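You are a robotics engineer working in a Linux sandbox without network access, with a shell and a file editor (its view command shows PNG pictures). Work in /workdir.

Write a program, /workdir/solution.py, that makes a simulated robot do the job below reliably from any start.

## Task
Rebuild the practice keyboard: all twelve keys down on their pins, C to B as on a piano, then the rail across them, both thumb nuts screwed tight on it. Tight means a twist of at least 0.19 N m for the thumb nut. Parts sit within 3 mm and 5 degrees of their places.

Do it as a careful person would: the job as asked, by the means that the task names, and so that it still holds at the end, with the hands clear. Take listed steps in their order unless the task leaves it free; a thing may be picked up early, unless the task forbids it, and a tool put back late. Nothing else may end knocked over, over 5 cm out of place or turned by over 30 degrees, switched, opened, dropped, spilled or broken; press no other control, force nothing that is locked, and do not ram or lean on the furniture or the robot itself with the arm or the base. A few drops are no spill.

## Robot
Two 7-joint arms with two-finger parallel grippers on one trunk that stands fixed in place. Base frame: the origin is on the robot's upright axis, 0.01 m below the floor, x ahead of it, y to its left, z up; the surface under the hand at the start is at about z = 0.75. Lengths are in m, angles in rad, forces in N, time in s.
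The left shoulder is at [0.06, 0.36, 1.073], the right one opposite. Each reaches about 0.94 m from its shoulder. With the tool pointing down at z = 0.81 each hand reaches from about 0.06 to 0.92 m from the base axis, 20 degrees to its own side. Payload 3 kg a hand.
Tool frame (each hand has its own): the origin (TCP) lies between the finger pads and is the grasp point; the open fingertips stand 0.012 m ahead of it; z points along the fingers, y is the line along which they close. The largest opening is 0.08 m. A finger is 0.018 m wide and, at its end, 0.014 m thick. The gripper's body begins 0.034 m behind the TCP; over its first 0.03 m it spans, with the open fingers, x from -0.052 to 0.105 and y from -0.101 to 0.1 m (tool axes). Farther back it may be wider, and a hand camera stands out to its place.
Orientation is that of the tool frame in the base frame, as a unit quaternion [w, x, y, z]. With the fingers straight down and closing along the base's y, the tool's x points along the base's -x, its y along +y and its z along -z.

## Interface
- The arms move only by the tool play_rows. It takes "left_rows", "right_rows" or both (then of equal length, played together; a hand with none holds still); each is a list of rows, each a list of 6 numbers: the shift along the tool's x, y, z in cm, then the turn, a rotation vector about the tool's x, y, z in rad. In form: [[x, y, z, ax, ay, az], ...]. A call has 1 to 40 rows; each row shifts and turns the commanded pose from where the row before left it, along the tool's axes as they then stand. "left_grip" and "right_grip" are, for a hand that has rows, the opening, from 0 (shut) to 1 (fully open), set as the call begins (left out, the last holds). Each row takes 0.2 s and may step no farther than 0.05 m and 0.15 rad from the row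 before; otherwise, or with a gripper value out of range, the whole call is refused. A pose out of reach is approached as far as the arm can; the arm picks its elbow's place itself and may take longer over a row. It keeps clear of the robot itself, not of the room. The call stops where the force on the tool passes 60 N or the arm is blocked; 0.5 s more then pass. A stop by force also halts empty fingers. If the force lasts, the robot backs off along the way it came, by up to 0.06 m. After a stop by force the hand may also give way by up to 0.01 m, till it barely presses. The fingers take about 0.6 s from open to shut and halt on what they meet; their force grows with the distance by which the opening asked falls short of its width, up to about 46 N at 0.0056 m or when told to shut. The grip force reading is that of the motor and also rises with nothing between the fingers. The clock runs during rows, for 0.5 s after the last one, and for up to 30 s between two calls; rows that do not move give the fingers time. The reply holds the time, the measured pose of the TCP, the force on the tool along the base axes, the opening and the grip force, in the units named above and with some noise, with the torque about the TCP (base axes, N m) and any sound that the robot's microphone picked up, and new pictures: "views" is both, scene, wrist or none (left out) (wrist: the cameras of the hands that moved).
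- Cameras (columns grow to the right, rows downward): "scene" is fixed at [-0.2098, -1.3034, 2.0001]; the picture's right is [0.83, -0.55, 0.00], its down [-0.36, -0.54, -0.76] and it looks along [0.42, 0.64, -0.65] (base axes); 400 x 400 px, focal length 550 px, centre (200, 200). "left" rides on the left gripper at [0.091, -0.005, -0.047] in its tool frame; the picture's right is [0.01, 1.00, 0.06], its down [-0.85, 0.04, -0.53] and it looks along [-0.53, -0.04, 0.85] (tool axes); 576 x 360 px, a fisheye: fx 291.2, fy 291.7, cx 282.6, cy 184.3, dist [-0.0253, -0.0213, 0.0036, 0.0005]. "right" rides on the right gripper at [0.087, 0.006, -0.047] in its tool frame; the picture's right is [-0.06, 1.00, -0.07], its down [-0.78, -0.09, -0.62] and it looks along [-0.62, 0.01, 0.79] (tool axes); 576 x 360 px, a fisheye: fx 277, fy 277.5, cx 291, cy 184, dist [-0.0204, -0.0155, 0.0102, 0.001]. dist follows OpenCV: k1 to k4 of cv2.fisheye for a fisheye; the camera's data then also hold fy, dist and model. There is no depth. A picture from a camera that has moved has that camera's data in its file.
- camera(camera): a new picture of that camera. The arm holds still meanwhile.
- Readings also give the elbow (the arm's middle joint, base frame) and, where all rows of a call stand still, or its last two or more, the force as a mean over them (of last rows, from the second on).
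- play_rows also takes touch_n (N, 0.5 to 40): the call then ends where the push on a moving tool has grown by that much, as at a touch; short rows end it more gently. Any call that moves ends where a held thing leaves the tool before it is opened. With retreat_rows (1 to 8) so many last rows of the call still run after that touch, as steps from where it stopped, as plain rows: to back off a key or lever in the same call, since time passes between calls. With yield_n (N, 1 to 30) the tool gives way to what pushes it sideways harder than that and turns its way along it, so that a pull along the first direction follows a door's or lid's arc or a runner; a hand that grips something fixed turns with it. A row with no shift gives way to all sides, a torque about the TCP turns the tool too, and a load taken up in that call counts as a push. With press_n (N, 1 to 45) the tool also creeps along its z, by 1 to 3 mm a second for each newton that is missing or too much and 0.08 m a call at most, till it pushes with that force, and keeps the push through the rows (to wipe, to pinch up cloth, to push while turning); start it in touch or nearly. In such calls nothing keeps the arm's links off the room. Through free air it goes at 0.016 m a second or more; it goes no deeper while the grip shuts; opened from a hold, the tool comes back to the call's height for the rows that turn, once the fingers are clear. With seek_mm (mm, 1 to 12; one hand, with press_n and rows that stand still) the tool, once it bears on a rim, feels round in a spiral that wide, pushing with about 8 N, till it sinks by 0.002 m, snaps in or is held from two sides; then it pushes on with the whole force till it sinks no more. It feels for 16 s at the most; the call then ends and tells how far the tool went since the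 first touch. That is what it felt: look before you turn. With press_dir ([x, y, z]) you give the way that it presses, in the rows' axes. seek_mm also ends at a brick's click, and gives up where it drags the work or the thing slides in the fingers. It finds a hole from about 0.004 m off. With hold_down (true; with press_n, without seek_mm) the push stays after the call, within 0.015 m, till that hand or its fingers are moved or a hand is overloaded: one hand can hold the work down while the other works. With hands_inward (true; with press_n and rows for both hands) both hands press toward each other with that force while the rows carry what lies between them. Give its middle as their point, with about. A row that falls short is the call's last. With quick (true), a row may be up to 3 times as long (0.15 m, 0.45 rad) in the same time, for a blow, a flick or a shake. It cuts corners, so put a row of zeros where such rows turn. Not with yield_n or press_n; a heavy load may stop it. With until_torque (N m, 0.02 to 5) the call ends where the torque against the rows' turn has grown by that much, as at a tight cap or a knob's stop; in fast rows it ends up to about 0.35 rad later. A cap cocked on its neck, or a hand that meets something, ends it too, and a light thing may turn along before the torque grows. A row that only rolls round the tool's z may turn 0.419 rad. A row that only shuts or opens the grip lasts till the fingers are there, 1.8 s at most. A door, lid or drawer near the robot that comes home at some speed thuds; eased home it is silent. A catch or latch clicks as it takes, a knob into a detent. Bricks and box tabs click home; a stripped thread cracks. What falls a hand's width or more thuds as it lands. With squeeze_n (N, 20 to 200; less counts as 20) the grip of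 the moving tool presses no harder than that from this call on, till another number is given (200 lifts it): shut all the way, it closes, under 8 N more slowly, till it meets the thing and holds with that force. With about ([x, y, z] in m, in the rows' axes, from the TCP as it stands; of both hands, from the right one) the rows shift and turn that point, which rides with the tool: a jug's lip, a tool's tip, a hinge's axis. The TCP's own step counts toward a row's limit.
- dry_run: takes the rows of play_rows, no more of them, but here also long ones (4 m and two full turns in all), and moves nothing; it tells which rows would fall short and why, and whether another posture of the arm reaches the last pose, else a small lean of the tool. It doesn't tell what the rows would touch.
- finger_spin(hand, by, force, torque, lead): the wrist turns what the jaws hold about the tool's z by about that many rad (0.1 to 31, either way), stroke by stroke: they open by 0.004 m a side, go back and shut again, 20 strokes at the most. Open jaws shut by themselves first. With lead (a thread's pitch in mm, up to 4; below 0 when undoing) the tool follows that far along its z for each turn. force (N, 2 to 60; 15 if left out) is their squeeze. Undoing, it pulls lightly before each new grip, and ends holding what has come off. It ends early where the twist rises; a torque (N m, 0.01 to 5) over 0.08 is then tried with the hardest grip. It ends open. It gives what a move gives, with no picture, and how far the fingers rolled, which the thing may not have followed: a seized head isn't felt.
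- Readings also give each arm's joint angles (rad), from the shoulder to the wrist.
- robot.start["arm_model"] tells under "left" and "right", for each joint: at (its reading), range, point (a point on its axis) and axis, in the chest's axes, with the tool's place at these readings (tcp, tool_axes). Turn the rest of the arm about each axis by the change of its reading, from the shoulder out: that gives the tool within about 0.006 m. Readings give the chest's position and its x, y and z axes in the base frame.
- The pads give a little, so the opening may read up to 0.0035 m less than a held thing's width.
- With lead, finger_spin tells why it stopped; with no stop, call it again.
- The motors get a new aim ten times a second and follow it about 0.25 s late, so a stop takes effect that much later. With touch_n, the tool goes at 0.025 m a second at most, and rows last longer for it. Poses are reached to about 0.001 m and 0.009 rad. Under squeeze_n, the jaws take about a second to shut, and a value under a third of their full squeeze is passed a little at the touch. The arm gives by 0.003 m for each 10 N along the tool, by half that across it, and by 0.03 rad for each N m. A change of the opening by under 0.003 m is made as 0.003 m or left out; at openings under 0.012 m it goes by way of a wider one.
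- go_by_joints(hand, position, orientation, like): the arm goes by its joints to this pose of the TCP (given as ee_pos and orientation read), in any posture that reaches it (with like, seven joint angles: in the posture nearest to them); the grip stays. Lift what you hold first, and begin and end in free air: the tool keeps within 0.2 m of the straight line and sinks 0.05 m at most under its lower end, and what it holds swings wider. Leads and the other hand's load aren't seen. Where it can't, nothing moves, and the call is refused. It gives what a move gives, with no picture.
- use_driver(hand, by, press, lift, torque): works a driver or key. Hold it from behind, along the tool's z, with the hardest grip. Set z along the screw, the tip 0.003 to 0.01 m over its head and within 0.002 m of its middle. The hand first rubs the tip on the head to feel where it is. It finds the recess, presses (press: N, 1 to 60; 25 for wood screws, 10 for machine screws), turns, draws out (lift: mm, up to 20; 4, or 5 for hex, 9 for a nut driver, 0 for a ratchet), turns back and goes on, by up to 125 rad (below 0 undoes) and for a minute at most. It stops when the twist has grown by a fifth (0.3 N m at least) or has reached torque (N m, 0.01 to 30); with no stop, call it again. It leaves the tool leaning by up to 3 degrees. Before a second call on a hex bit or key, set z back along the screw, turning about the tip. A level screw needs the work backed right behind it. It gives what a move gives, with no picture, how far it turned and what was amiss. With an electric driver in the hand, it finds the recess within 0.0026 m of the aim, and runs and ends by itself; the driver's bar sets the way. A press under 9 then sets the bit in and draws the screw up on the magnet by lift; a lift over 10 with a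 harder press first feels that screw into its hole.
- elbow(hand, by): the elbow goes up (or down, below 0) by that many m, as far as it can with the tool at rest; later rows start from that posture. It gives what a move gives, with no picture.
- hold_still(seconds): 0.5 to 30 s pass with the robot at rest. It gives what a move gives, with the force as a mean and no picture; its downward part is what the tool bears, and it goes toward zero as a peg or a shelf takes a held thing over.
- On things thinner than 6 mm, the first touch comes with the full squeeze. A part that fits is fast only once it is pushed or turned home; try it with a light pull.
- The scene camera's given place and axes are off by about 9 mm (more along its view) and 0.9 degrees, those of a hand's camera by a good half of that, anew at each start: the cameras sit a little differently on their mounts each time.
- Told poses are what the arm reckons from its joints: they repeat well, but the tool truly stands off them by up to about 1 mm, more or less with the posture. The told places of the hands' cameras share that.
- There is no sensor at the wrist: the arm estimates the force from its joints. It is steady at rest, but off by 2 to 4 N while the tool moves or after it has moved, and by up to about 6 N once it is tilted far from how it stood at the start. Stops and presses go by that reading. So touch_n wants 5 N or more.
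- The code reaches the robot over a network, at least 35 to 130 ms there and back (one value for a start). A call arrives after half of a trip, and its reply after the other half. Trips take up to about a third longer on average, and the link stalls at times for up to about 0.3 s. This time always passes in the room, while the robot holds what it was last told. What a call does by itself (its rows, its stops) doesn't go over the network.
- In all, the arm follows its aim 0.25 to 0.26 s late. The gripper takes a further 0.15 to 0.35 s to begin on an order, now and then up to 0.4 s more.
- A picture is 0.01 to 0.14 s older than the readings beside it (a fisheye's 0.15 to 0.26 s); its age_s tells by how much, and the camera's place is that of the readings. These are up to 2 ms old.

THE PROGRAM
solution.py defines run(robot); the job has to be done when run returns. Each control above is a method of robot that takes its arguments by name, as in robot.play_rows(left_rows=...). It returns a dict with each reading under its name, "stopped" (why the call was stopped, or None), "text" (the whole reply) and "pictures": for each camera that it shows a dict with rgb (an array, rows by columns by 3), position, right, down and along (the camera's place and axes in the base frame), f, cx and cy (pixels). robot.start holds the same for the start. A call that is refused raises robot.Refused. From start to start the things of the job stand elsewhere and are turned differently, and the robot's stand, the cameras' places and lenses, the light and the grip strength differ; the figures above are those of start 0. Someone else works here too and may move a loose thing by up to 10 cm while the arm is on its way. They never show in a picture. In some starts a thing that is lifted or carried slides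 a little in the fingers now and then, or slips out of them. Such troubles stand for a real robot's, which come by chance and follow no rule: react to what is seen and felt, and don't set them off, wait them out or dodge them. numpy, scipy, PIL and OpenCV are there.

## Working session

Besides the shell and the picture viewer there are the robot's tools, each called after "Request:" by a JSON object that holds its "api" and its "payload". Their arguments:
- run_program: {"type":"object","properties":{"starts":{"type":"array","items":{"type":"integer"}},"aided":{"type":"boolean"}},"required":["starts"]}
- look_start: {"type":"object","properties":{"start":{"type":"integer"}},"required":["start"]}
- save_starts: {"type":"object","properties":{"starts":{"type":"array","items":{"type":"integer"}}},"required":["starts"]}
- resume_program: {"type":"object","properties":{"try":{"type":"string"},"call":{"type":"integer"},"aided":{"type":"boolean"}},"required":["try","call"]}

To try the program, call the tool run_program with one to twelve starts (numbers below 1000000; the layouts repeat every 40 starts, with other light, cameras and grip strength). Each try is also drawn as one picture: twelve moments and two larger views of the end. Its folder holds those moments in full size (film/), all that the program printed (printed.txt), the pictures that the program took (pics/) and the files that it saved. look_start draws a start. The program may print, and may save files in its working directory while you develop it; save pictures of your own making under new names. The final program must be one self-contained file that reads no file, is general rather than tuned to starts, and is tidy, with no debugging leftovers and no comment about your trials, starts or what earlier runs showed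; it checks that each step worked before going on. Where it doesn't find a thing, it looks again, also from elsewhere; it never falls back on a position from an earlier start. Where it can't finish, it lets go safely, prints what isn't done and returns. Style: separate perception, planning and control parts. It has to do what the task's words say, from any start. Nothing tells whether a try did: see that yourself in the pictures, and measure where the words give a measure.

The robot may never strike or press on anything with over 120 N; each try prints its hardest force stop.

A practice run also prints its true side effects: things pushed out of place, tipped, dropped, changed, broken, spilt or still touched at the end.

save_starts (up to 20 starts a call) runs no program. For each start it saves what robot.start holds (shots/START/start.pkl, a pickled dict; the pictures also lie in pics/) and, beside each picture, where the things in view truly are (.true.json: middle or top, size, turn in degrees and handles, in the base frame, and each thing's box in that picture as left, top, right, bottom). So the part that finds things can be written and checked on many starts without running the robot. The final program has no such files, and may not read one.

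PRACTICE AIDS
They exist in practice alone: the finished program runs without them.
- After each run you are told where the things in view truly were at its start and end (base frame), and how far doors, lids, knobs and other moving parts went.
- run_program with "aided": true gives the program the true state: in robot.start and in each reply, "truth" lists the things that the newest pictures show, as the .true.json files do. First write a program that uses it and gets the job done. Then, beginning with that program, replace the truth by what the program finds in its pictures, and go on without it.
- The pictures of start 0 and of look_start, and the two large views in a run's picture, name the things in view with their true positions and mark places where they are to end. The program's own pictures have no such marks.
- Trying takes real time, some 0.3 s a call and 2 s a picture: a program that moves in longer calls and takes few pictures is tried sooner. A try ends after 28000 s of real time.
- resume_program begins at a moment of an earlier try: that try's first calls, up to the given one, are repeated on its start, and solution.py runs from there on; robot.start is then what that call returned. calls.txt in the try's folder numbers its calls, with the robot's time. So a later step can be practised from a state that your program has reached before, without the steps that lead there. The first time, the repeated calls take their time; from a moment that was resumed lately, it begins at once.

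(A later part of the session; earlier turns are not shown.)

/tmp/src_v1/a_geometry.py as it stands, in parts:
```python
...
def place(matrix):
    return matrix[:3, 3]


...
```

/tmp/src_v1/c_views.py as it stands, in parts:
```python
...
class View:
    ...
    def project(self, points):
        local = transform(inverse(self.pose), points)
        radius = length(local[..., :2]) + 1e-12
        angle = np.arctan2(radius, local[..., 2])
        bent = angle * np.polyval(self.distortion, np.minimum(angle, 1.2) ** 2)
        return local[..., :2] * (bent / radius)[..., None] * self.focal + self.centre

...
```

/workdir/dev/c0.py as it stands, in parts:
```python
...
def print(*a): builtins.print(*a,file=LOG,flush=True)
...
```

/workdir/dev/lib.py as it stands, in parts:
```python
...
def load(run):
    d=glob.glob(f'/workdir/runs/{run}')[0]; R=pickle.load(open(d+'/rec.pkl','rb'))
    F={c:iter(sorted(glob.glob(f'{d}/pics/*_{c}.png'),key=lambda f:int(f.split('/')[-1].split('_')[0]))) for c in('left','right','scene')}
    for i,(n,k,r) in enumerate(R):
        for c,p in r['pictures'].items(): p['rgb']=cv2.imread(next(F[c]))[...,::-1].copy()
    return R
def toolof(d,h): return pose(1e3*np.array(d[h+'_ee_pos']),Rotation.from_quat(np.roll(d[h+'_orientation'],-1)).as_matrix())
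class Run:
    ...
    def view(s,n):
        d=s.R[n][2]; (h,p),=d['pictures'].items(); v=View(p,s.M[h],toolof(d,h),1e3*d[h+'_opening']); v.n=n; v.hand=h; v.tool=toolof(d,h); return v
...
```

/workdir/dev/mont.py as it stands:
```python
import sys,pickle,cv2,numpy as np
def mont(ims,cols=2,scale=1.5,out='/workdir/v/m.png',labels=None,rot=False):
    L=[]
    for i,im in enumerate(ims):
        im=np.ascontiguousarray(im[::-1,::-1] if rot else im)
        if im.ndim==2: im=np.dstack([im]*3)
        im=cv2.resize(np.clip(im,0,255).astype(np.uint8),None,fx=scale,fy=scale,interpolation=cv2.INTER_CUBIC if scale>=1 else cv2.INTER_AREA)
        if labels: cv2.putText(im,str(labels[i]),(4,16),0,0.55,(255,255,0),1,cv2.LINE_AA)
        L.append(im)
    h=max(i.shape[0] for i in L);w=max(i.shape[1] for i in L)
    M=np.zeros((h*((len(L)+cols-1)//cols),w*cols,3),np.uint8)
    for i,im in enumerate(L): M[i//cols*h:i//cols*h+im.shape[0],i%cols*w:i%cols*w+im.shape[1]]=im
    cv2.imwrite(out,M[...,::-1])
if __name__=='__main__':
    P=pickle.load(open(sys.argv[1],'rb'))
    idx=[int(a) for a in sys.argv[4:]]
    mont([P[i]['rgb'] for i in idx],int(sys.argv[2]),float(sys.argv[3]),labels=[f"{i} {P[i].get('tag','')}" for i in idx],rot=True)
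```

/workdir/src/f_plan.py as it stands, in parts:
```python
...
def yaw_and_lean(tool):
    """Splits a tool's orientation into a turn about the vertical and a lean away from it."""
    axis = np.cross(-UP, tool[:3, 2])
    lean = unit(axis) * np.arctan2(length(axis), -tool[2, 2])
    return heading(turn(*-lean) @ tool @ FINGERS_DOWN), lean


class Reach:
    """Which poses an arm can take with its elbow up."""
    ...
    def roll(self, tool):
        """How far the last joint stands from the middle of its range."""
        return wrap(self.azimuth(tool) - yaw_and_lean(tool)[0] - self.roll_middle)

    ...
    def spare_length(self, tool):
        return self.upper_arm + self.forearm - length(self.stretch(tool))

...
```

Request:
{"api": "run_program", "payload": {"starts": [164,167,177,190,175,176,178,180]}}

```text
start 164: the program ran to its end; ended at 240 s after 132 calls; force stops 0; side effects: octave sharp4 is still touched; picture: runs/021_start164/film.png
truly, at the start (base frame, m): practice keyboard frame middle [0.668, 0.037, 0.784], turned -83.0 degrees; white c key middle [0.672, -0.319, 0.753], turned 93.0 degrees; black key middle [0.681, -0.106, 0.758], turned -83.0 degrees; white d key middle [0.571, 0.393, 0.753], turned 81.0 degrees; black key middle [0.628, 0.227, 0.758], turned -93.0 degrees; white e key middle [0.654, -0.173, 0.753], turned -78.0 degrees; white f key middle [0.644, 0.184, 0.753], turned -91.0 degrees; black key middle [0.632, 0.5, 0.758], turned 92.0 degrees; white g key middle [0.572, 0.435, 0.753], turned -99.0 degrees; black key middle [0.691, -0.272, 0.758], turned -88.0 degrees; white a key middle [0.702, -0.212, 0.753], turned -79.0 degrees; black key middle [0.652, -0.427, 0.758], turned -106.0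 degrees; white b key middle [0.584, 0.283, 0.753], turned -78.0 degrees; key rail middle [0.771, 0.366, 0.752], turned -82.0 degrees; thumb nut middle [0.869, -0.169, 0.753], turned 75.0 degrees; thumb nut middle [0.889, -0.047, 0.753], turned -33.0 degrees
truly, at the end (base frame, m): practice keyboard frame middle [0.668, 0.037, 0.784], turned -83.0 degrees; white c key middle [0.672, -0.319, 0.753], turned 93.0 degrees; black key middle [0.681, -0.106, 0.758], turned -83.0 degrees; white d key middle [0.571, 0.393, 0.753], turned 81.0 degrees; black key middle [0.628, 0.227, 0.758], turned -93.0 degrees; white e key middle [0.654, -0.173, 0.753], turned -78.0 degrees; white f key middle [0.644, 0.184, 0.753], turned -91.0 degrees; black key middle [0.684, 0.103, 0.79], turned -82.0 degrees; white g key middle [0.572, 0.435, 0.753], turned -99.0 degrees; black key middle [0.691, -0.272, 0.758], turned -88.0 degrees; white a key middle [0.702, -0.212, 0.753], turned -79.0 degrees; black key middle [0.354, -0.578, 1.098], turned 88.0 degrees; white b key middle [0.584, 0.283, 0.753], turned -78.0 degrees; key rail middle [0.771, 0.366, 0.752], turned -82.0 degrees; thumb nut middle [0.869, -0.169, 0.753], turned 75.0 degrees; thumb nut middle [0.541, -0.283, 0.753], turned -71.0 degrees
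Setback: a pose was out of the right hand's reach
Setback: a pose was out of the right hand's reach
Setback: a pose was out of the right hand's reach
Setback: a pose was out of the right hand's reach
Setback: a pose was out of the right hand's reach
Setback: a pose was out of the right hand's reach
Setback: a pose was out of the right hand's reach
Setback: a pose was out of the right hand's reach
Setback: a pose was out of the right hand's reach
Not done: key 1 (C) is not on; key 3 (D) is not on; key 4 (black) is not on; key 5 (E) is not on; key 6 (F) is not on; key 7 (black) is not on; key 8 (G) is not on; key 9 (black) is not on; key 10 (A) is not on; key 11 (black) is not on; key 12 (B) is not on; the rail is not on; the left thumb nut is not on; the right thumb nut is not on; the left thumb nut is not tight; the right thumb nut is not tight

start 167: the program ran to its end; ended at 1041 s after 460 calls; force stops 0; side effects: none; picture: runs/021_start167/film.png
truly, at the start (base frame, m): practice keyboard frame middle [0.552, -0.146, 0.777], turned -93.0 degrees; white c key middle [0.532, 0.144, 0.748], turned -106.0 degrees; black key middle [0.54, -0.309, 0.753], turned -108.0 degrees; white d key middle [0.468, -0.381, 0.748], turned 82.0 degrees; black key middle [0.522, 0.047, 0.753], turned -107.0 degrees; white e key middle [0.438, -0.44, 0.748], turned -94.0 degrees; white f key middle [0.548, -0.009, 0.748], turned -100.0 degrees; black key middle [0.573, 0.199, 0.753], turned -93.0 degrees; white g key middle [0.635, 0.234, 0.748], turned -94.0 degrees; black key middle [0.465, -0.484, 0.753], turned -98.0 degrees; white a key middle [0.428, -0.512, 0.748], turned 78.0 degrees; black key middle [0.403, -0.658, 0.753], turned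 125.0 degrees; white b key middle [0.514, 0.102, 0.748], turned -97.0 degrees; key rail middle [0.738, 0.079, 0.747], turned -110.0 degrees; thumb nut middle [0.675, -0.328, 0.748], turned 68.0 degrees; thumb nut middle [0.713, -0.222, 0.748], turned 132.0 degrees
truly, at the end (base frame, m): practice keyboard frame middle [0.553, -0.146, 0.777], turned -93.0 degrees; white c key middle [0.559, -0.079, 0.777], turned -93.0 degrees; black key middle [0.579, -0.116, 0.782], turned -94.0 degrees; white d key middle [0.558, -0.101, 0.777], turned -94.0 degrees; black key middle [0.577, -0.156, 0.782], turned -93.0 degrees; white e key middle [0.556, -0.124, 0.777], turned -93.0 degrees; white f key middle [0.555, -0.147, 0.777], turned -93.0 degrees; black key middle [0.573, -0.207, 0.782], turned -93.0 degrees; white g key middle [0.553, -0.169, 0.777], turned -93.0 degrees; black key middle [0.575, -0.182, 0.782], turned -93.0 degrees; white a key middle [0.552, -0.191, 0.777], turned -93.0 degrees; black key middle [0.581, -0.089, 0.782], turned -93.0 degrees; white b key middle [0.551, -0.214, 0.777], turned -94.0 degrees; key rail middle [0.551, -0.146, 0.794], turned -94.0 degrees; thumb nut middle [0.545, -0.238, 0.808], turned 175.0 degrees; thumb nut middle [0.556, -0.055, 0.808], turned 27.0 degrees
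Setback: the part is not under the hand
The keyboard is rebuilt.

start 177: the program ran to its end; ended at 1128 s after 483 calls; force stops 0; side effects: none; picture: runs/021_start177/film.png
truly, at the start (base frame, m): practice keyboard frame middle [0.564, -0.077, 0.773], turned -103.0 degrees; white c key middle [0.624, 0.219, 0.744], turned -109.0 degrees; black key middle [0.585, -0.248, 0.749], turned -103.0 degrees; white d key middle [0.493, -0.37, 0.744], turned -91.0 degrees; black key middle [0.544, 0.131, 0.749], turned -87.0 degrees; white e key middle [0.535, 0.071, 0.744], turned -100.0 degrees; white f key middle [0.612, 0.177, 0.744], turned -102.0 degrees; black key middle [0.671, 0.261, 0.749], turned -99.0 degrees; white g key middle [0.609, 0.333, 0.744], turned -108.0 degrees; black key middle [0.486, -0.412, 0.749], turned -93.0 degrees; white a key middle [0.503, -0.289, 0.744], turned 76.0 degrees; black key middle [0.395, -0.555, 0.749], turned -61.0 degrees; white b key middle [0.42, -0.444, 0.744], turned -96.0 degrees; key rail middle [0.774, 0.102, 0.743], turned -106.0 degrees; thumb nut middle [0.673, -0.437, 0.744], turned -132.0 degrees; thumb nut middle [0.678, -0.308, 0.744], turned -16.0 degrees
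truly, at the end (base frame, m): practice keyboard frame middle [0.562, -0.08, 0.773], turned -102.0 degrees; white c key middle [0.578, -0.014, 0.773], turned -102.0 degrees; black key middle [0.591, -0.054, 0.778], turned -102.0 degrees; white d key middle [0.573, -0.036, 0.773], turned -102.0 degrees; black key middle [0.597, -0.028, 0.778], turned -102.0 degrees; white e key middle [0.568, -0.058, 0.773], turned -102.0 degrees; white f key middle [0.564, -0.08, 0.773], turned -102.0 degrees; black key middle [0.571, -0.142, 0.778], turned -102.0 degrees; white g key middle [0.559, -0.102, 0.773], turned -102.0 degrees; black key middle [0.583, -0.093, 0.778], turned -102.0 degrees; white a key middle [0.554, -0.124, 0.773], turned -102.0 degrees; black key middle [0.578, -0.117, 0.778], turned -103.0 degrees; white b key middle [0.55, -0.146, 0.773], turned -102.0 degrees; key rail middle [0.559, -0.079, 0.79], turned -102.0 degrees; thumb nut middle [0.54, -0.169, 0.804], turned -82.0 degrees; thumb nut middle [0.579, 0.01, 0.804], turned 171.0 degrees
Setback: the part is not under the hand
Setback: stopped in row 6 (right hand): the held thing left the tool
The keyboard is rebuilt.

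start 190: the program ran to its end; ended at 1130 s after 505 calls; force stops 0; side effects: none; picture: runs/021_start190/film.png
truly, at the start (base frame, m): practice keyboard frame middle [0.513, 0.023, 0.786], turned -94.0 degrees; white c key middle [0.51, 0.338, 0.755], turned -90.0 degrees; black key middle [0.544, -0.127, 0.761], turned -90.0 degrees; white d key middle [0.787, 0.081, 0.755], turned 8.0 degrees; black key middle [0.507, 0.231, 0.761], turned -85.0 degrees; white e key middle [0.584, -0.495, 0.755], turned 89.0 degrees; white f key middle [0.489, 0.178, 0.755], turned -89.0 degrees; black key middle [0.489, 0.41, 0.761], turned -90.0 degrees; white g key middle [0.503, -0.182, 0.755], turned -92.0 degrees; black key middle [0.478, -0.304, 0.761], turned 90.0 degrees; white a key middle [0.514, -0.25, 0.755], turned -102.0 degrees; black key middle [0.453, -0.4, 0.761], turned -67.0 degrees; white b key middle [0.575, 0.484, 0.755], turned -84.0 degrees; key rail middle [0.688, 0.305, 0.754], turned -90.0 degrees; thumb nut middle [0.693, -0.228, 0.755], turned 98.0 degrees; thumb nut middle [0.766, -0.102, 0.755], turned 6.0 degrees
truly, at the end (base frame, m): practice keyboard frame middle [0.51, 0.023, 0.786], turned -94.0 degrees; white c key middle [0.518, 0.097, 0.786], turned -94.0 degrees; black key middle [0.535, 0.012, 0.792], turned -94.0 degrees; white d key middle [0.516, 0.072, 0.786], turned -94.0 degrees; black key middle [0.539, 0.055, 0.792], turned -94.0 degrees; white e key middle [0.513, 0.048, 0.786], turned -94.0 degrees; white f key middle [0.512, 0.023, 0.786], turned -94.0 degrees; black key middle [0.539, 0.085, 0.792], turned -94.0 degrees; white g key middle [0.51, -0.002, 0.786], turned -94.0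 degrees; black key middle [0.532, -0.016, 0.792], turned -94.0 degrees; white a key middle [0.508, -0.026, 0.786], turned -94.0 degrees; black key middle [0.532, -0.044, 0.792], turned -94.0 degrees; white b key middle [0.507, -0.051, 0.786], turned -94.0 degrees; key rail middle [0.508, 0.024, 0.805], turned -94.0 degrees; thumb nut middle [0.514, 0.124, 0.821], turned -119.0 degrees; thumb nut middle [0.5, -0.078, 0.821], turned 154.0 degrees
Setback: the part is not under the hand
Setback: stopped in row 5 (left hand): the held thing left the tool
The keyboard is rebuilt.

start 175: the program ran to its end; ended at 1013 s after 479 calls; force stops 0; side effects: none; picture: runs/021_start175/film.png
truly, at the start (base frame, m): practice keyboard frame middle [0.504, -0.115, 0.783], turned -106.0 degrees; white c key middle [0.523, 0.109, 0.755], turned -83.0 degrees; black key middle [0.457, -0.253, 0.76], turned -107.0 degrees; white d key middle [0.496, -0.381, 0.755], turned -87.0 degrees; black key middle [0.578, 0.07, 0.76], turned -89.0 degrees; white e key middle [0.479, -0.327, 0.755], turned -97.0 degrees; white f key middle [0.514, 0.201, 0.755], turned 70.0 degrees; black key middle [0.622, 0.238, 0.76], turned -104.0 degrees; white g key middle [0.556, 0.298, 0.755], turned -96.0 degrees; black key middle [0.473, -0.437, 0.76], turned -85.0 degrees; white a key middle [0.499, -0.492, 0.755], turned -97.0 degrees; black key middle [0.448, -0.637, 0.76], turned 47.0 degrees; white b key middle [0.775, -0.087, 0.755], turned 177.0 degrees; key rail middle [0.49, 0.028, 0.754], turned 168.0 degrees; thumb nut middle [0.67, -0.136, 0.755], turned 31.0 degrees; thumb nut middle [0.744, -0.291, 0.755], turned 98.0 degrees
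truly, at the end (base frame, m): practice keyboard frame middle [0.499, -0.117, 0.783], turned -107.0 degrees; white c key middle [0.52, -0.055, 0.783], turned -108.0 degrees; black key middle [0.51, -0.155, 0.788], turned -107.0 degrees; white d key middle [0.513, -0.076, 0.783], turned -107.0 degrees; black key middle [0.529, -0.094, 0.788], turned -107.0 degrees; white e key middle [0.506, -0.096, 0.783], turned -107.0 degrees; white f key middle [0.499, -0.117, 0.783], turned -107.0 degrees; black key middle [0.502, -0.178, 0.788], turned -107.0 degrees; white g key middle [0.493, -0.138, 0.783], turned -107.0 degrees; black key middle [0.517, -0.131, 0.788], turned -107.0 degrees; white a key middle [0.487, -0.159, 0.783], turned -107.0 degrees; black key middle [0.536, -0.069, 0.788], turned -107.0 degrees; white b key middle [0.481, -0.18, 0.783], turned -107.0 degrees; key rail middle [0.496, -0.115, 0.799], turned 73.0 degrees; thumb nut middle [0.523, -0.031, 0.813], turned -68.0 degrees; thumb nut middle [0.47, -0.2, 0.813], turned 1.0 degrees
Setback: the part is not under the hand
The keyboard is rebuilt.

start 176: the program ran to its end; ended at 1124 s after 464 calls; force stops 0; side effects: none; picture: runs/021_start176/film.png
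truly, at the start (base frame, m): practice keyboard frame middle [0.544, 0.098, 0.783], turned -91.0 degrees; white c key middle [0.571, 0.4, 0.752], turned -81.0 degrees; black key middle [0.5, -0.047, 0.758], turned -95.0 degrees; white d key middle [0.728, 0.17, 0.752], turned -170.0 degrees; black key middle [0.524, 0.323, 0.758], turned -87.0 degrees; white e key middle [0.45, 0.549, 0.752], turned -60.0 degrees; white f key middle [0.481, 0.453, 0.752], turned -70.0 degrees; black key middle [0.67, 0.568, 0.758], turned -160.0 degrees; white g key middle [0.518, 0.261, 0.752], turned -100.0 degrees; black key middle [0.606, -0.19, 0.758], turned -80.0 degrees; white a key middle [0.542, -0.248, 0.752], turned -86.0 degrees; black key middle [0.553, -0.372, 0.758], turned -85.0 degrees; white b key middle [0.526, -0.091, 0.752], turned -84.0 degrees; key rail middle [0.535, -0.151, 0.751], turned -162.0 degrees; thumb nut middle [0.729, -0.015, 0.752], turned -134.0 degrees; thumb nut middle [0.744, -0.192, 0.752], turned 109.0 degrees
truly, at the end (base frame, m): practice keyboard frame middle [0.542, 0.098, 0.783], turned -90.0 degrees; white c key middle [0.543, 0.17, 0.783], turned -90.0 degrees; black key middle [0.566, 0.09, 0.788], turned -91.0 degrees; white d key middle [0.542, 0.146, 0.783], turned -90.0 degrees; black key middle [0.567, 0.16, 0.788], turned -90.0 degrees; white e key middle [0.543, 0.122, 0.783], turned -90.0 degrees; white f key middle [0.542, 0.098, 0.783], turned -91.0 degrees; black key middle [0.565, 0.132, 0.788], turned -91.0 degrees; white g key middle [0.543, 0.074, 0.783], turned -90.0 degrees; black key middle [0.566, 0.034, 0.788], turned -90.0 degrees; white a key middle [0.543, 0.05, 0.783], turned -90.0 degrees; black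 key middle [0.565, 0.062, 0.788], turned -91.0 degrees; white b key middle [0.543, 0.027, 0.783], turned -91.0 degrees; key rail middle [0.539, 0.098, 0.801], turned -91.0 degrees; thumb nut middle [0.539, 0.196, 0.816], turned -51.0 degrees; thumb nut middle [0.538, 0.0, 0.816], turned 151.0 degrees
The keyboard is rebuilt.

start 178: the program ran to its end; ended at 1009 s after 456 calls; force stops 0; side effects: none; picture: runs/021_start178/film.png
truly, at the start (base frame, m): practice keyboard frame middle [0.569, 0.113, 0.772], turned -82.0 degrees; white c key middle [0.605, 0.359, 0.744], turned -86.0 degrees; black key middle [0.762, 0.0, 0.749], turned 129.0 degrees; white d key middle [0.556, 0.255, 0.744], turned -86.0 degrees; black key middle [0.567, 0.308, 0.749], turned -90.0 degrees; white e key middle [0.565, 0.577, 0.744], turned -55.0 degrees; white f key middle [0.645, -0.292, 0.744], turned -84.0 degrees; black key middle [0.483, 0.455, 0.749], turned -72.0 degrees; white g key middle [0.657, -0.103, 0.744], turned -86.0 degrees; black key middle [0.656, -0.243, 0.749], turned -88.0 degrees; white a key middle [0.651, -0.147, 0.744], turned -77.0 degrees; black key middle [0.773, -0.372, 0.749], turned 116.0 degrees; white b key middle [0.573, 0.424, 0.744], turned -72.0 degrees; key rail middle [0.768, 0.299, 0.743], turned 100.0 degrees; thumb nut middle [0.803, -0.292, 0.744], turned -5.0 degrees; thumb nut middle [0.849, -0.053, 0.744], turned -148.0 degrees
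truly, at the end (base frame, m): practice keyboard frame middle [0.565, 0.114, 0.772], turned -82.0 degrees; white c key middle [0.558, 0.179, 0.772], turned -82.0 degrees; black key middle [0.589, 0.109, 0.777], turned -82.0 degrees; white d key middle [0.561, 0.158, 0.772], turned -82.0 degrees; black key middle [0.579, 0.174, 0.777], turned -82.0 degrees; white e key middle [0.564, 0.136, 0.772], turned -82.0 degrees; white f key middle [0.567, 0.114, 0.772], turned -82.0 degrees; black key middle [0.584, 0.148, 0.777], turned -82.0 degrees; white g key middle [0.57, 0.092, 0.772], turned -82.0 degrees; black key middle [0.592, 0.084, 0.777], turned -82.0 degrees; white a key middle [0.573, 0.071, 0.772], turned -82.0 degrees; black key middle [0.596, 0.06, 0.777], turned -82.0 degrees; white b key middle [0.576, 0.049, 0.772], turned -82.0 degrees; key rail middle [0.563, 0.114, 0.788], turned 98.0 degrees; thumb nut middle [0.575, 0.025, 0.802], turned -39.0 degrees; thumb nut middle [0.55, 0.202, 0.802], turned -45.0 degrees
Setback: the part is not under the hand
The keyboard is rebuilt.

start 180: the program ran to its end; ended at 1063 s after 527 calls; force stops 0; side effects: none; picture: runs/021_start180/film.png
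truly, at the start (base frame, m): practice keyboard frame middle [0.588, 0.024, 0.786], turned -89.0 degrees; white c key middle [0.559, 0.321, 0.754], turned -79.0 degrees; black key middle [0.556, -0.143, 0.76], turned -83.0 degrees; white d key middle [0.636, -0.351, 0.754], turned -91.0 degrees; black key middle [0.551, 0.213, 0.76], turned -81.0 degrees; white e key middle [0.574, 0.426, 0.754], turned 90.0 degrees; white f key middle [0.597, -0.178, 0.754], turned -85.0 degrees; black key middle [0.474, 0.534, 0.76], turned 113.0 degrees; white g key middle [0.541, 0.262, 0.754], turned -82.0 degrees; black key middle [0.709, -0.463, 0.76], turned -80.0 degrees; white a key middle [0.584, 0.173, 0.754], turned 94.0 degrees; black key middle [0.623, -0.4, 0.76], turned -83.0 degrees; white b key middle [0.655, -0.271, 0.754], turned -85.0 degrees; key rail middle [0.474, 0.371, 0.753], turned -171.0 degrees; thumb nut middle [0.792, 0.093, 0.754], turned -31.0 degrees; thumb nut middle [0.832, -0.069, 0.754], turned 92.0 degrees
truly, at the end (base frame, m): practice keyboard frame middle [0.586, 0.025, 0.786], turned -88.0 degrees; white c key middle [0.585, 0.099, 0.786], turned -88.0 degrees; black key middle [0.612, 0.017, 0.791], turned -88.0 degrees; white d key middle [0.586, 0.074, 0.786], turned -88.0 degrees; black key middle [0.611, 0.06, 0.791], turned -88.0 degrees; white e key middle [0.587, 0.05, 0.786], turned -88.0 degrees; white f key middle [0.588, 0.025, 0.786], turned -88.0 degrees; black key middle [0.61, 0.09, 0.791], turned -88.0 degrees; white g key middle [0.589, 0.001, 0.786], turned -88.0 degrees; black key middle [0.613, -0.039, 0.791], turned -88.0 degrees; white a key middle [0.59, -0.024, 0.786], turned -88.0 degrees; black key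 middle [0.613, -0.011, 0.791], turned -88.0 degrees; white b key middle [0.59, -0.049, 0.786], turned -88.0 degrees; key rail middle [0.583, 0.025, 0.804], turned 92.0 degrees; thumb nut middle [0.58, 0.126, 0.82], turned 92.0 degrees; thumb nut middle [0.838, -0.127, 0.754], turned -81.0 degrees
Setback: stopped in row 7 (left hand): the held thing left the tool
Setback: stopped in row 6 (left hand): the held thing left the tool
Setback: stopped in row 8 (right hand): the held thing left the tool
Setback: things do not lie as they did
Setback: things do not lie as they did
Setback: things do not lie as they did
Setback: things do not lie as they did
Setback: the part is not under the hand
Setback: things do not lie as they did
Not done: the right thumb nut is not on; the right thumb nut is not tight
```

```bash
cd /workdir && python dev/summ.py 021; cat dev/wrap.py; grep -n SETBACK runs/021_start164/log.txt | head -3
```

```text
021_start164 h 0.4..0.4 s1.00 held0.66 63:relay-nut 124:!the right hand's reach 125:!the right hand's reach 126:!the right hand's reach 127:!the right hand's reach 128:!the right hand's reach 129:!the right hand's reach 130:!the right hand's reach 131:!the right hand's reach 132:!the right hand's reach
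021_start167 h -0.9..1.1 s0.78 held0.64 193:! is not under the hand 377:PECK 405:snug8[0.12,0.2,0.36,0.51,0.57] 425:PECK 457:snug8[0.28,0.26,0.3,0.27,0.3]
021_start175 h -0.5..1.8 s0.81 held0.63 297:down-F[27.9,14.2,27.0] 299:down-F[27.7,14.2,27.0] 299:PECK 304:PECK 314:! is not under the hand 342:relay-rail 382:frame(0.92,0.38,0.23,-0.14) 412:frame(0.85,0.9,3.14,-1.52) 426:snug4[0.3,0.44,0.49,0.42] 476:snug5[0.27,0.25,0.28,0.3,0.5]
021_start176 h -0.9..2.6 s0.82 held0.47 304:relay-D 409:snug5[0.43,0.26,0.02,0.22,0.65] 461:snug4[0.33,0.36,0.39,0.56]
021_start177 h -0.8..1.4 s0.73 held0.72 172:frame(0.82,0.77,-5.98,-0.0) 179:! is not under the hand 299:!ld thing left the tool 415:snug3[0.52,0.6,0.5] 440:PECK 480:snug6[0.28,0.22,0.32,0.3,0.36]
021_start178 h -0.1..1.9 s0.78 held0.66 371:snug4[0.09,0.38,0.59,0.67] 372:relay-nut 378:! is not under the hand 387:relay-nut 453:snug4[0.41,0.43,0.54,0.43]
021_start180 h -0.5..2.0 s0.83 held0.48 220:down-B[28.3,15.1,30.7] 222:down-B[28.4,15.1,30.7] 222:PECK 224:down-B[28.5,15.1,30.7] 224:PECK 226:down-B[28.3,15.1,30.7] 226:PECK 296:relay-A 344:!ld thing left the tool 385:!ld thing left the tool 450:snug8[0.31,0.23,0.37,0.24,0.45] 462:!ld thing left the tool 472:!do not lie as they did 482:!do not lie as they did 492:!do not lie as they did 502:!do not lie as they did 515:! is not under the hand 526:!do not lie as they did
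021_start190 h -0.5..1.6 s0.81 held0.71 307:! is not under the hand 324:!ld thing left the tool 371:down-rail[27.8,9.6,29.2] 373:PECK 428:snug4[0.41,0.21,0.45,0.37] 455:PECK 459:PECK 502:snug6[0.19,0.19,0.22,0.41,0.5]


# ---- development wrapper
import pickle, traceback
np.set_printoptions(suppress=True, linewidth=220, precision=2)
_LOG = open('log.txt', 'w'); _N = [0, 0.0]; _REC = []; _HP = []
def log(*a): print(f'{_N[0]:3d} {_N[1]:4.0f}', *a, file=_LOG, flush=True)
class _Spy:
    def __init__(s, r): s.r = r; s.start = r.start; s.Refused = r.Refused; s.keep('start', {}, r.start)
    def keep(s, name, k, rep):
        d = dict(rep); d['pictures'] = {c: {a: b for a, b in p.items() if a != 'rgb'} for c, p in (rep.get('pictures') or {}).items()}; _REC.append((name, k, d))
    def __getattr__(s, name):
        def call(**k):
            rep = getattr(s.r, name)(**k); _N[0] += 1; _N[1] = rep.get('clock', _N[1]); s.keep(name, k, rep)
            extra = [l for l in rep['text'].split('\n') if not l.startswith(('left', 'right', 'chest', 'clock', 'stops so', 'hardest press', 'fingers rolled', 'strokes'))]
            hp = [l for l in rep['text'].split('\n') if l.startswith('hardest press')]
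            if hp and hp != _HP: _HP[:] = hp; log('ARMPRESS', hp)
            if extra: log('    >', name, extra)
            return rep
        return call
_OV = {}; _ST = {}; _frun = Fit.run; _look = Arm.look
def _fit(s, *a):
    tr = _frun(s, *a)
    for t in tr:
        if hasattr(t.view, 'n') and len(t.points): _OV.setdefault(t.view.n, []).append((t.body.kind, t.view.project(transform(t.body.matrix, t.points)).astype(np.float32), t.confirmed(), id(t.body)))
    return tr
Fit.run = _fit
def run(robot):
    job = Job(_Spy(robot))
    def look(s):
        v = _look(s); v.n = _N[0]; b = job.bench; h = getattr(job, 'held', None)
        _ST[v.n] = dict(mounts={k: a.mount.pose for k, a in job.arms.items()}, table=b.table, frame=b.frame and (b.frame.pose, b.frame.scale), loose=[(p.kind, p.pose) for p in b.loose], fitted=[x.name for x in b.fitted], held=h and (h.part.kind, h.in_tool), free=b.free_table)
        return v
    Arm.look = look
    try: job.run()
    except Exception: log(traceback.format_exc()); print('CRASH', traceback.format_exc()[-80:])
    finally: pickle.dump(_REC, open('rec.pkl', 'wb')); pickle.dump((_OV, _ST), open('ov.pkl', 'wb'))
42:124  224 SETBACK a pose was out of the right hand's reach
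43:125  225 SETBACK a pose was out of the right hand's reach
44:126  228 SETBACK a pose was out of the right hand's reach
```

```bash
cd /workdir && sed -n 28,42p runs/021_start164/log.txt | cut -c1-260; cat > /tmp/a.py <<'EOF'
exec(open('/workdir/dev/lib.py').read())
R=pickle.load(open('runs/021_start164/rec.pkl','rb'))
rc=Reach(R[0][2],'right')
for n in list(range(64,80))+list(range(112,133)):
    nm,k,d=R[n]
    if 'right_rows' in k or k.get('hand')=='right':
        t=toolof(d,'right'); print(n,nm,len(k.get('right_rows',[])),place(t),np.r_[yaw_and_lean(t)],np.array(d['right_joint angles']),round(rc.roll(t),2),round(rc.spare_length(t)),d['stopped'])
print(R[124][2]['text'])
EOF
python /tmp/a.py
```

```text
 97  179   held [0.79 0.79 0.73 0.41 0.4 ] [ 0.12 -0.26  0.07] [-9.15 -0.31 -2.16]
 97  179   frame [  0.79 258.     0.79 258.  ] [ 0.83  0.2  -0.34] [ 0.59 -0.1   3.42]
100  182   home 2 [ 0.14 -0.05 -0.1 ] [-6.81 -1.58 -1.54]
101  184   down 0.3 of 0.0 tips 30.5 [0.12 0.17] 
106  191   frame [  0.97 336.     0.96 283.  ] [-1.11 -0.02  0.07] [ 0.15  0.24 -2.53]
106  191   height key 2 (black) [1.   0.39 0.98 0.45 0.96 0.51 0.89 2.3 ]
106  191 MOVE right black key 11 (black) [ 0.   31.   15.62] [-1.57  0.   -0.    0.  ] 5 0.9
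111  204   follow C 1.0 62 [-0.49  0.01 -0.44]
111  204   follow black 1.0 58 [-0.53  0.05 -0.53]
111  204   follow black 0.87 60 [-0.5  -0.27 -0.26]
115  211   follow black 0.98 58 [ 0.18 -0.19 -0.61]
115  211   home 0 [-0.04  0.41  0.08] [ 4.23  1.44 -0.98]
122  222   held [0.66 0.66 0.66 0.35 0.17] [ 0.06 -0.17 -1.09] [-3.79  0.16  2.35]
122  222   frame [  0.84 264.     0.84 205.  ] [-0.1  -0.17  0.26] [ 0.6   0.53 -0.14]
124  224 SETBACK a pose was out of the right hand's reach
65 play_rows 29 [877.6 -49.1 865.5] [-2.84  0.17 -0.54  0.  ] [ 0.18  1.17  0.31  0.97 -0.54  0.5  -2.81] -2.28 25 None
66 elbow 0 [877.7 -49.5 865.5] [-2.84  0.17 -0.54  0.  ] [ 0.29  1.15  0.13  0.99 -0.27  0.46 -2.92] -2.28 25 None
67 play_rows 1 [877.6 -49.4 865.4] [-2.84  0.16 -0.54  0.  ] [ 0.29  1.15  0.13  0.99 -0.27  0.46 -2.92] -2.28 25 None
68 play_rows 1 [877.6 -49.3 865.4] [-2.84  0.16 -0.54  0.  ] [ 0.29  1.15  0.13  0.99 -0.27  0.46 -2.92] -2.28 25 None
69 elbow 0 [877.6 -49.4 865.4] [-2.84  0.16 -0.54  0.  ] [ 0.29  1.15  0.13  0.99 -0.27  0.46 -2.92] -2.28 25 None
70 play_rows 15 [877.6 -51.6 790.4] [-2.85  0.16 -0.54  0.  ] [ 0.3   1.33  0.12  0.84 -0.28  0.42 -2.91] -2.27 13 None
71 play_rows 1 [877.7 -51.7 790.5] [-2.85  0.16 -0.54  0.  ] [ 0.3   1.33  0.12  0.84 -0.28  0.42 -2.91] -2.27 13 None
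72 play_rows 1 [878.1 -50.1 790.8] [-2.84  0.16 -0.54  0.  ] [ 0.3   1.34  0.12  0.83 -0.28  0.43 -2.92] -2.28 12 None
73 play_rows 6 [878.9 -50.6 763.1] [-2.84  0.16 -0.54  0.  ] [ 0.3   1.45  0.13  0.69 -0.28  0.45 -2.94] -2.28 5 None
74 play_rows 1 [878.7 -50.5 762.6] [-2.84  0.16 -0.54  0.  ] [ 0.3   1.45  0.13  0.69 -0.28  0.45 -2.94] -2.28 5 None
75 play_rows 8 [879.2 -50.3 864.8] [-2.85  0.16 -0.53  0.  ] [ 0.27  1.16  0.15  0.97 -0.3   0.47 -2.91] -2.28 23 None
76 play_rows 11 [ 529.7 -279.5  865.8] [ 2.78 -0.2  -0.52  0.  ] [ 1.42  0.48 -1.21  2.71 -0.43 -0.21 -1.98] -1.67 406 None
77 elbow 0 [ 530.1 -279.1  866.1] [ 2.78 -0.2  -0.52  0.  ] [ 1.42  0.48 -1.21  2.7  -0.43 -0.21 -1.98] -1.68 406 None
78 play_rows 18 [ 531.1 -280.3  779.8] [ 2.78 -0.2  -0.52  0.  ] [ 1.13  0.74 -0.86  2.62 -0.27 -0.42 -1.98] -1.68 377 None
79 play_rows 4 [ 529.7 -279.5  762.5] [ 2.78 -0.2  -0.52  0.  ] [ 1.11  0.81 -0.82  2.6  -0.26 -0.45 -1.95] -1.68 371 None
112 play_rows 1 [ 674.3 -433.1  865.1] [ 2.87 -0.    0.    0.  ] [ 2.52 -0.56 -2.62  1.94 -0.41  0.75 -2.72] -2.2 189 None
113 elbow 0 [ 674.2 -433.3  865.1] [ 2.87 -0.    0.    0.  ] [ 2.64 -0.53 -2.75  1.95 -0.3   0.73 -2.79] -2.2 189 None
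114 play_rows 16 [ 674.  -432.9  788.7] [ 2.87  0.   -0.    0.  ] [ 2.33 -0.84 -2.41  1.88 -0.81  0.74 -2.49] -2.2 184 None
115 play_rows 1 [ 674.1 -432.8  788.8] [ 2.87  0.   -0.    0.  ] [ 2.33 -0.84 -2.41  1.88 -0.81  0.74 -2.49] -2.2 184 None
116 play_rows 6 [ 674.2 -433.6  760.9] [ 2.87  0.   -0.    0.  ] [ 2.34 -0.9  -2.44  1.85 -0.87  0.72 -2.46] -2.2 179 None
117 play_rows 1 [ 673.9 -433.8  760.9] [ 2.86 -0.    0.    0.  ] [ 2.34 -0.9  -2.44  1.85 -0.87  0.73 -2.45] -2.2 178 None
118 play_rows 8 [ 673.8 -434.3  865.2] [ 2.86 -0.    0.    0.  ] [ 2.21 -0.72 -2.26  1.91 -0.74  0.87 -2.52] -2.2 189 None
119 play_rows 11 [724.3 -29.2 866.8] [-3.02  0.01 -0.    0.  ] [ 2.85 -1.54 -1.61  1.25 -1.52  1.53 -2.3 ] -2.02 67 None
120 elbow 0 [724.1 -29.  867.1] [-3.02  0.01 -0.    0.  ] [ 2.85 -1.53 -1.61  1.25 -1.52  1.53 -2.3 ] -2.02 67 None
121 play_rows 7 [724.8 -29.6 862.2] [-3.03  0.01 -0.    0.  ] [ 2.85 -1.54 -1.62  1.25 -1.52  1.53 -2.3 ] -2.01 66 None
122 play_rows 1 [724.8 -29.6 862.2] [-3.03  0.01 -0.    0.  ] [ 2.85 -1.54 -1.62  1.25 -1.52  1.53 -2.3 ] -2.01 66 None
123 play_rows 8 [724.8 -29.5 857.5] [-3.03  0.01 -0.    0.  ] [ 2.85 -1.57 -1.6   1.25 -1.56  1.54 -2.3 ] -2.01 66 None
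124 play_rows 1 [725.4 -29.6 854. ] [-3.03  0.01 -0.    0.  ] [ 2.85 -1.57 -1.6   1.25 -1.56  1.53 -2.3 ] -2.01 66 None
125 play_rows 7 [725.4 -32.9 930.4] [-3.03  0.01 -0.    0.  ] [ 2.85 -1.44 -1.58  1.24 -1.44  1.59 -2.31] -2.01 64 None
126 play_rows 11 [ 659.2 -460.8  923.9] [ 2.83  0.01 -0.01  0.  ] [ 1.81 -1.42 -1.54  1.89 -1.41  1.54 -2.27] -2.21 198 None
127 play_rows 1 [ 659.4 -460.7  923.8] [ 2.83  0.01 -0.01  0.  ] [ 1.81 -1.42 -1.54  1.89 -1.41  1.54 -2.27] -2.21 198 None
128 play_rows 1 [ 643.1 -486.3  923.8] [ 2.79  0.03 -0.01  0.  ] [ 1.73 -1.42 -1.53  1.93 -1.4   1.53 -2.27] -2.23 209 None
129 play_rows 1 [ 626.3 -512.1  922.5] [ 2.75  0.04 -0.01  0.  ] [ 1.65 -1.43 -1.53  1.97 -1.39  1.52 -2.28] -2.24 218 None
130 play_rows 1 [ 608.7 -537.5  922.4] [ 2.71  0.06 -0.02  0.  ] [ 1.57 -1.46 -1.51  2.   -1.4   1.53 -2.28] -2.26 227 None
131 play_rows 1 [ 589.8 -561.5  921.8] [ 2.67  0.08 -0.02  0.  ] [ 1.49 -1.44 -1.52  2.03 -1.36  1.5  -2.29] -2.28 236 None
132 play_rows 20 [ 329.5 -576.7 1100.6] [-0.04  0.02 -0.    0.  ] [ 0.55 -1.21 -0.89  2.53 -0.81  1.61  0.12] 0.14 369 None
clock: 223.7
left_ee_pos: [0.3521, 0.561, 1.0462]
left_orientation: [-0.003, 0.002, 1.0, 0.001]
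left_wrist_force: [1.6, 0.4, -0.1]
left_wrist_torque: [-0.07, 0.23, 0.09]
left_opening: 0.0799
left_gripper_force: 0.1
left_joint angles: [-0.358, -0.595, -0.236, 2.693, -0.155, 1.038, -0.478]
left_elbow: [-0.05, 0.3389, 1.3801]
right_ee_pos: [0.7254, -0.0296, 0.854]
right_orientation: [-0.003, 0.998, 0.058, 0.002]
right_wrist_force: [0.6, 0.0, 0.1]
right_wrist_torque: [0.12, 0.06, 0.0]
right_opening: 0.0115
right_gripper_force: 62.3
right_joint angles: [2.855, -1.569, -1.602, 1.246, -1.559, 1.534, -2.299]
right_elbow: [0.386, -0.37, 1.0711]
right hand out of reach, approached as far as the arm can: row 1 (row 1: joint 1 at its end (1 is at the shoulder); short by 0.029 m and 0.017 rad)
right joints allow a turn about the tool's z of: [4.363, -1.222]
chest position: [0.0002, 0.0002, 1.0729]
chest axes: [[1.0, 0.0, -0.0001], [0.0, 1.0, 0.0], [0.0001, 0.0, 1.0]]
```

```bash
cd /workdir && awk '$1>=451' runs/021_start180/log.txt | cut -c1-200 | head -70
```

```text
451  910 MOVE right nut the right thumb nut [-3.8  -0.   16.89] [-3.14  0.   -0.2   0.  ] 5 3.5
455  922   follow nut 1.0 36 [ 0.23 -0.34 -0.12]
458  927   follow nut 0.97 36 [ 0.59 -0.1  -0.28]
459  928   home 1 [ 0.36 -0.74 -0.62] [ 1.58 -5.64  4.25]
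462  933     > play_rows ['stopped in row 8 (right hand): the held thing left the tool; the commanded pose is now the measured one']
462  933 SETBACK stopped in row 8 (right hand): the held thing left the tool
464  937   frame [  0.95 917.     0.78  51.  ] [-0.18 -0.4  -0.43] [ -0.71  -1.09 -10.09]
470  946   found 0 nut [ 835.09 -126.77  746.92] 0.82
470  946 MOVE right nut the right thumb nut [-3.8  -0.   16.89] [-3.14  0.   -0.2   0.  ] 5 2.8
472  954   follow nut 0.58 36 [-0.12 -0.21  0.02]
472  954 SETBACK things do not lie as they did
474  958   frame [  0.94 917.     0.76  51.  ] [-0.21  0.21 -0.32] [-0.68 -1.02  1.34]
480  965   found 0 nut [ 835.44 -127.4   746.92] 0.88
480  965 MOVE right nut the right thumb nut [-3.8  -0.   16.89] [-3.14  0.   -0.2   0.  ] 5 2.8
482  973   follow nut 0.61 36 [ 0.99  0.18 -0.03]
482  973 SETBACK things do not lie as they did
484  977   frame [  0.94 917.     0.73  51.  ] [ 0.04 -0.1  -0.19] [-0.61 -1.11 -1.19]
490  984   found 0 nut [ 835.45 -127.4   746.92] 0.87
490  984 MOVE right nut the right thumb nut [-3.8  -0.   16.89] [-3.14  0.   -0.2   0.  ] 5 2.8
492  992   follow nut 0.61 36 [1.37 0.29 0.05]
492  992 SETBACK things do not lie as they did
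494  996   frame [  0.94 916.     0.69  49.  ] [-0.08  0.29 -0.36] [-0.62 -1.05  0.49]
500 1005   found 0 nut [ 835.49 -127.65  746.92] 0.91
500 1005 MOVE right nut the right thumb nut [-3.8  -0.   16.89] [-3.14  0.   -0.2   0.  ] 5 2.8
502 1012   follow nut 0.58 36 [0.94 0.53 0.05]
502 1012 SETBACK things do not lie as they did
504 1016   frame [  0.95 914.     0.76  49.  ] [ 0.04 -0.12 -0.36] [-0.53 -0.97  0.02]
510 1024   found 0 nut [ 835.62 -127.49  746.92] 0.86
510 1024 MOVE right nut the right thumb nut [-3.8  -0.   16.89] [-3.14  0.   -0.2   0.  ] 5 2.8
512 1031   follow nut 0.75 36 [ 1.2   0.44 -0.03]
515 1037   follow nut 0.58 36 [ 0.05 -0.39  0.13]
515 1037 SETBACK the part is not under the hand
518 1043   frame [  0.95 914.     0.76  49.  ] [ 0.19  0.09 -0.28] [-0.51 -1.04 -0.59]
524 1050   follow nut 0.83 108 [-1.29 -0.42 -0.39]
524 1050 MOVE right nut the right thumb nut [-3.8  -0.   16.89] [-3.14  0.   -0.2   0.  ] 5 2.8
526 1058   follow nut 0.61 36 [ 1.28  0.58 -0.01]
526 1058 SETBACK things do not lie as they did
```

```bash
cd /workdir && cat > /tmp/a.py <<'EOF'
exec(open('/workdir/dev/lib.py').read())
r=Run('021_start180'); ims=[]
for n,p in ((455,(832,-69,755)),(458,(832,-69,755)),(472,(837,-127,755)),(515,(837,-127,755)),(468,(837,-127,755)),(466,(837,-127,755))):
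    v=r.view(n); c=v.project(np.array([p],float))[0].astype(int); h=45
    im=cv2.copyMakeBorder(v.image,h,h,h,h,0)[c[1]:c[1]+2*h,c[0]:c[0]+2*h]; ims.append(cv2.resize(im,None,fx=4,fy=4,interpolation=cv2.INTER_CUBIC).clip(0,255).astype(np.uint8))
mont(ims,3,1)
R=pickle.load(open('runs/021_start164/rec.pkl','rb'))
for n in list(range(79,113)):
    nm,k,d=R[n]
    if 'right_rows' in k or k.get('hand')=='right':
        t=toolof(d,'right'); print(n,nm,len(k.get('right_rows',[])),place(t),np.array(d['right_joint angles']))
print(np.array(R[0][2]['arm_model']['right']['range']),np.array(R[0][2]['arm_model']['left']['range']).T)
EOF
python /tmp/a.py
```

```text
79 play_rows 4 [ 529.7 -279.5  762.5] [ 1.11  0.81 -0.82  2.6  -0.26 -0.45 -1.95]
80 play_rows 1 [ 530.2 -279.5  762.9] [ 1.11  0.81 -0.82  2.6  -0.26 -0.47 -1.96]
81 play_rows 8 [ 529.9 -279.6  865.9] [ 1.4   0.47 -1.17  2.72 -0.31 -0.23 -2.09]
82 play_rows 24 [ 349.8 -560.6 1046.6] [ 1.81  0.74 -2.47  2.68  0.49  1.14 -1.01]
83 elbow 0 [ 349.7 -560.7 1046.1] [ 2.19  0.62 -2.81  2.7   0.23  1.05 -0.79]
109 play_rows 21 [ 675.  -434.8  865. ] [ 2.31 -0.66 -2.38  1.92 -0.62  0.82 -2.59]
110 elbow 0 [ 675.  -434.6  864.9] [ 2.52 -0.56 -2.62  1.94 -0.41  0.75 -2.72]
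111 play_rows 1 [ 675.  -434.6  864.8] [ 2.52 -0.56 -2.62  1.94 -0.41  0.75 -2.72]
112 play_rows 1 [ 674.3 -433.1  865.1] [ 2.52 -0.56 -2.62  1.94 -0.41  0.75 -2.72]
[[-2.86  2.86]
 [-1.73  1.73]
 [-2.86  2.86]
 [ 0.1   3.04]
 [-2.86  2.86]
 [-0.58  3.12]
 [-3.65  2.08]] [[-2.86 -1.73 -2.86  0.1  -2.86 -0.58 -3.65]
 [ 2.86  1.73  2.86  3.04  2.86  3.12  2.08]]
```

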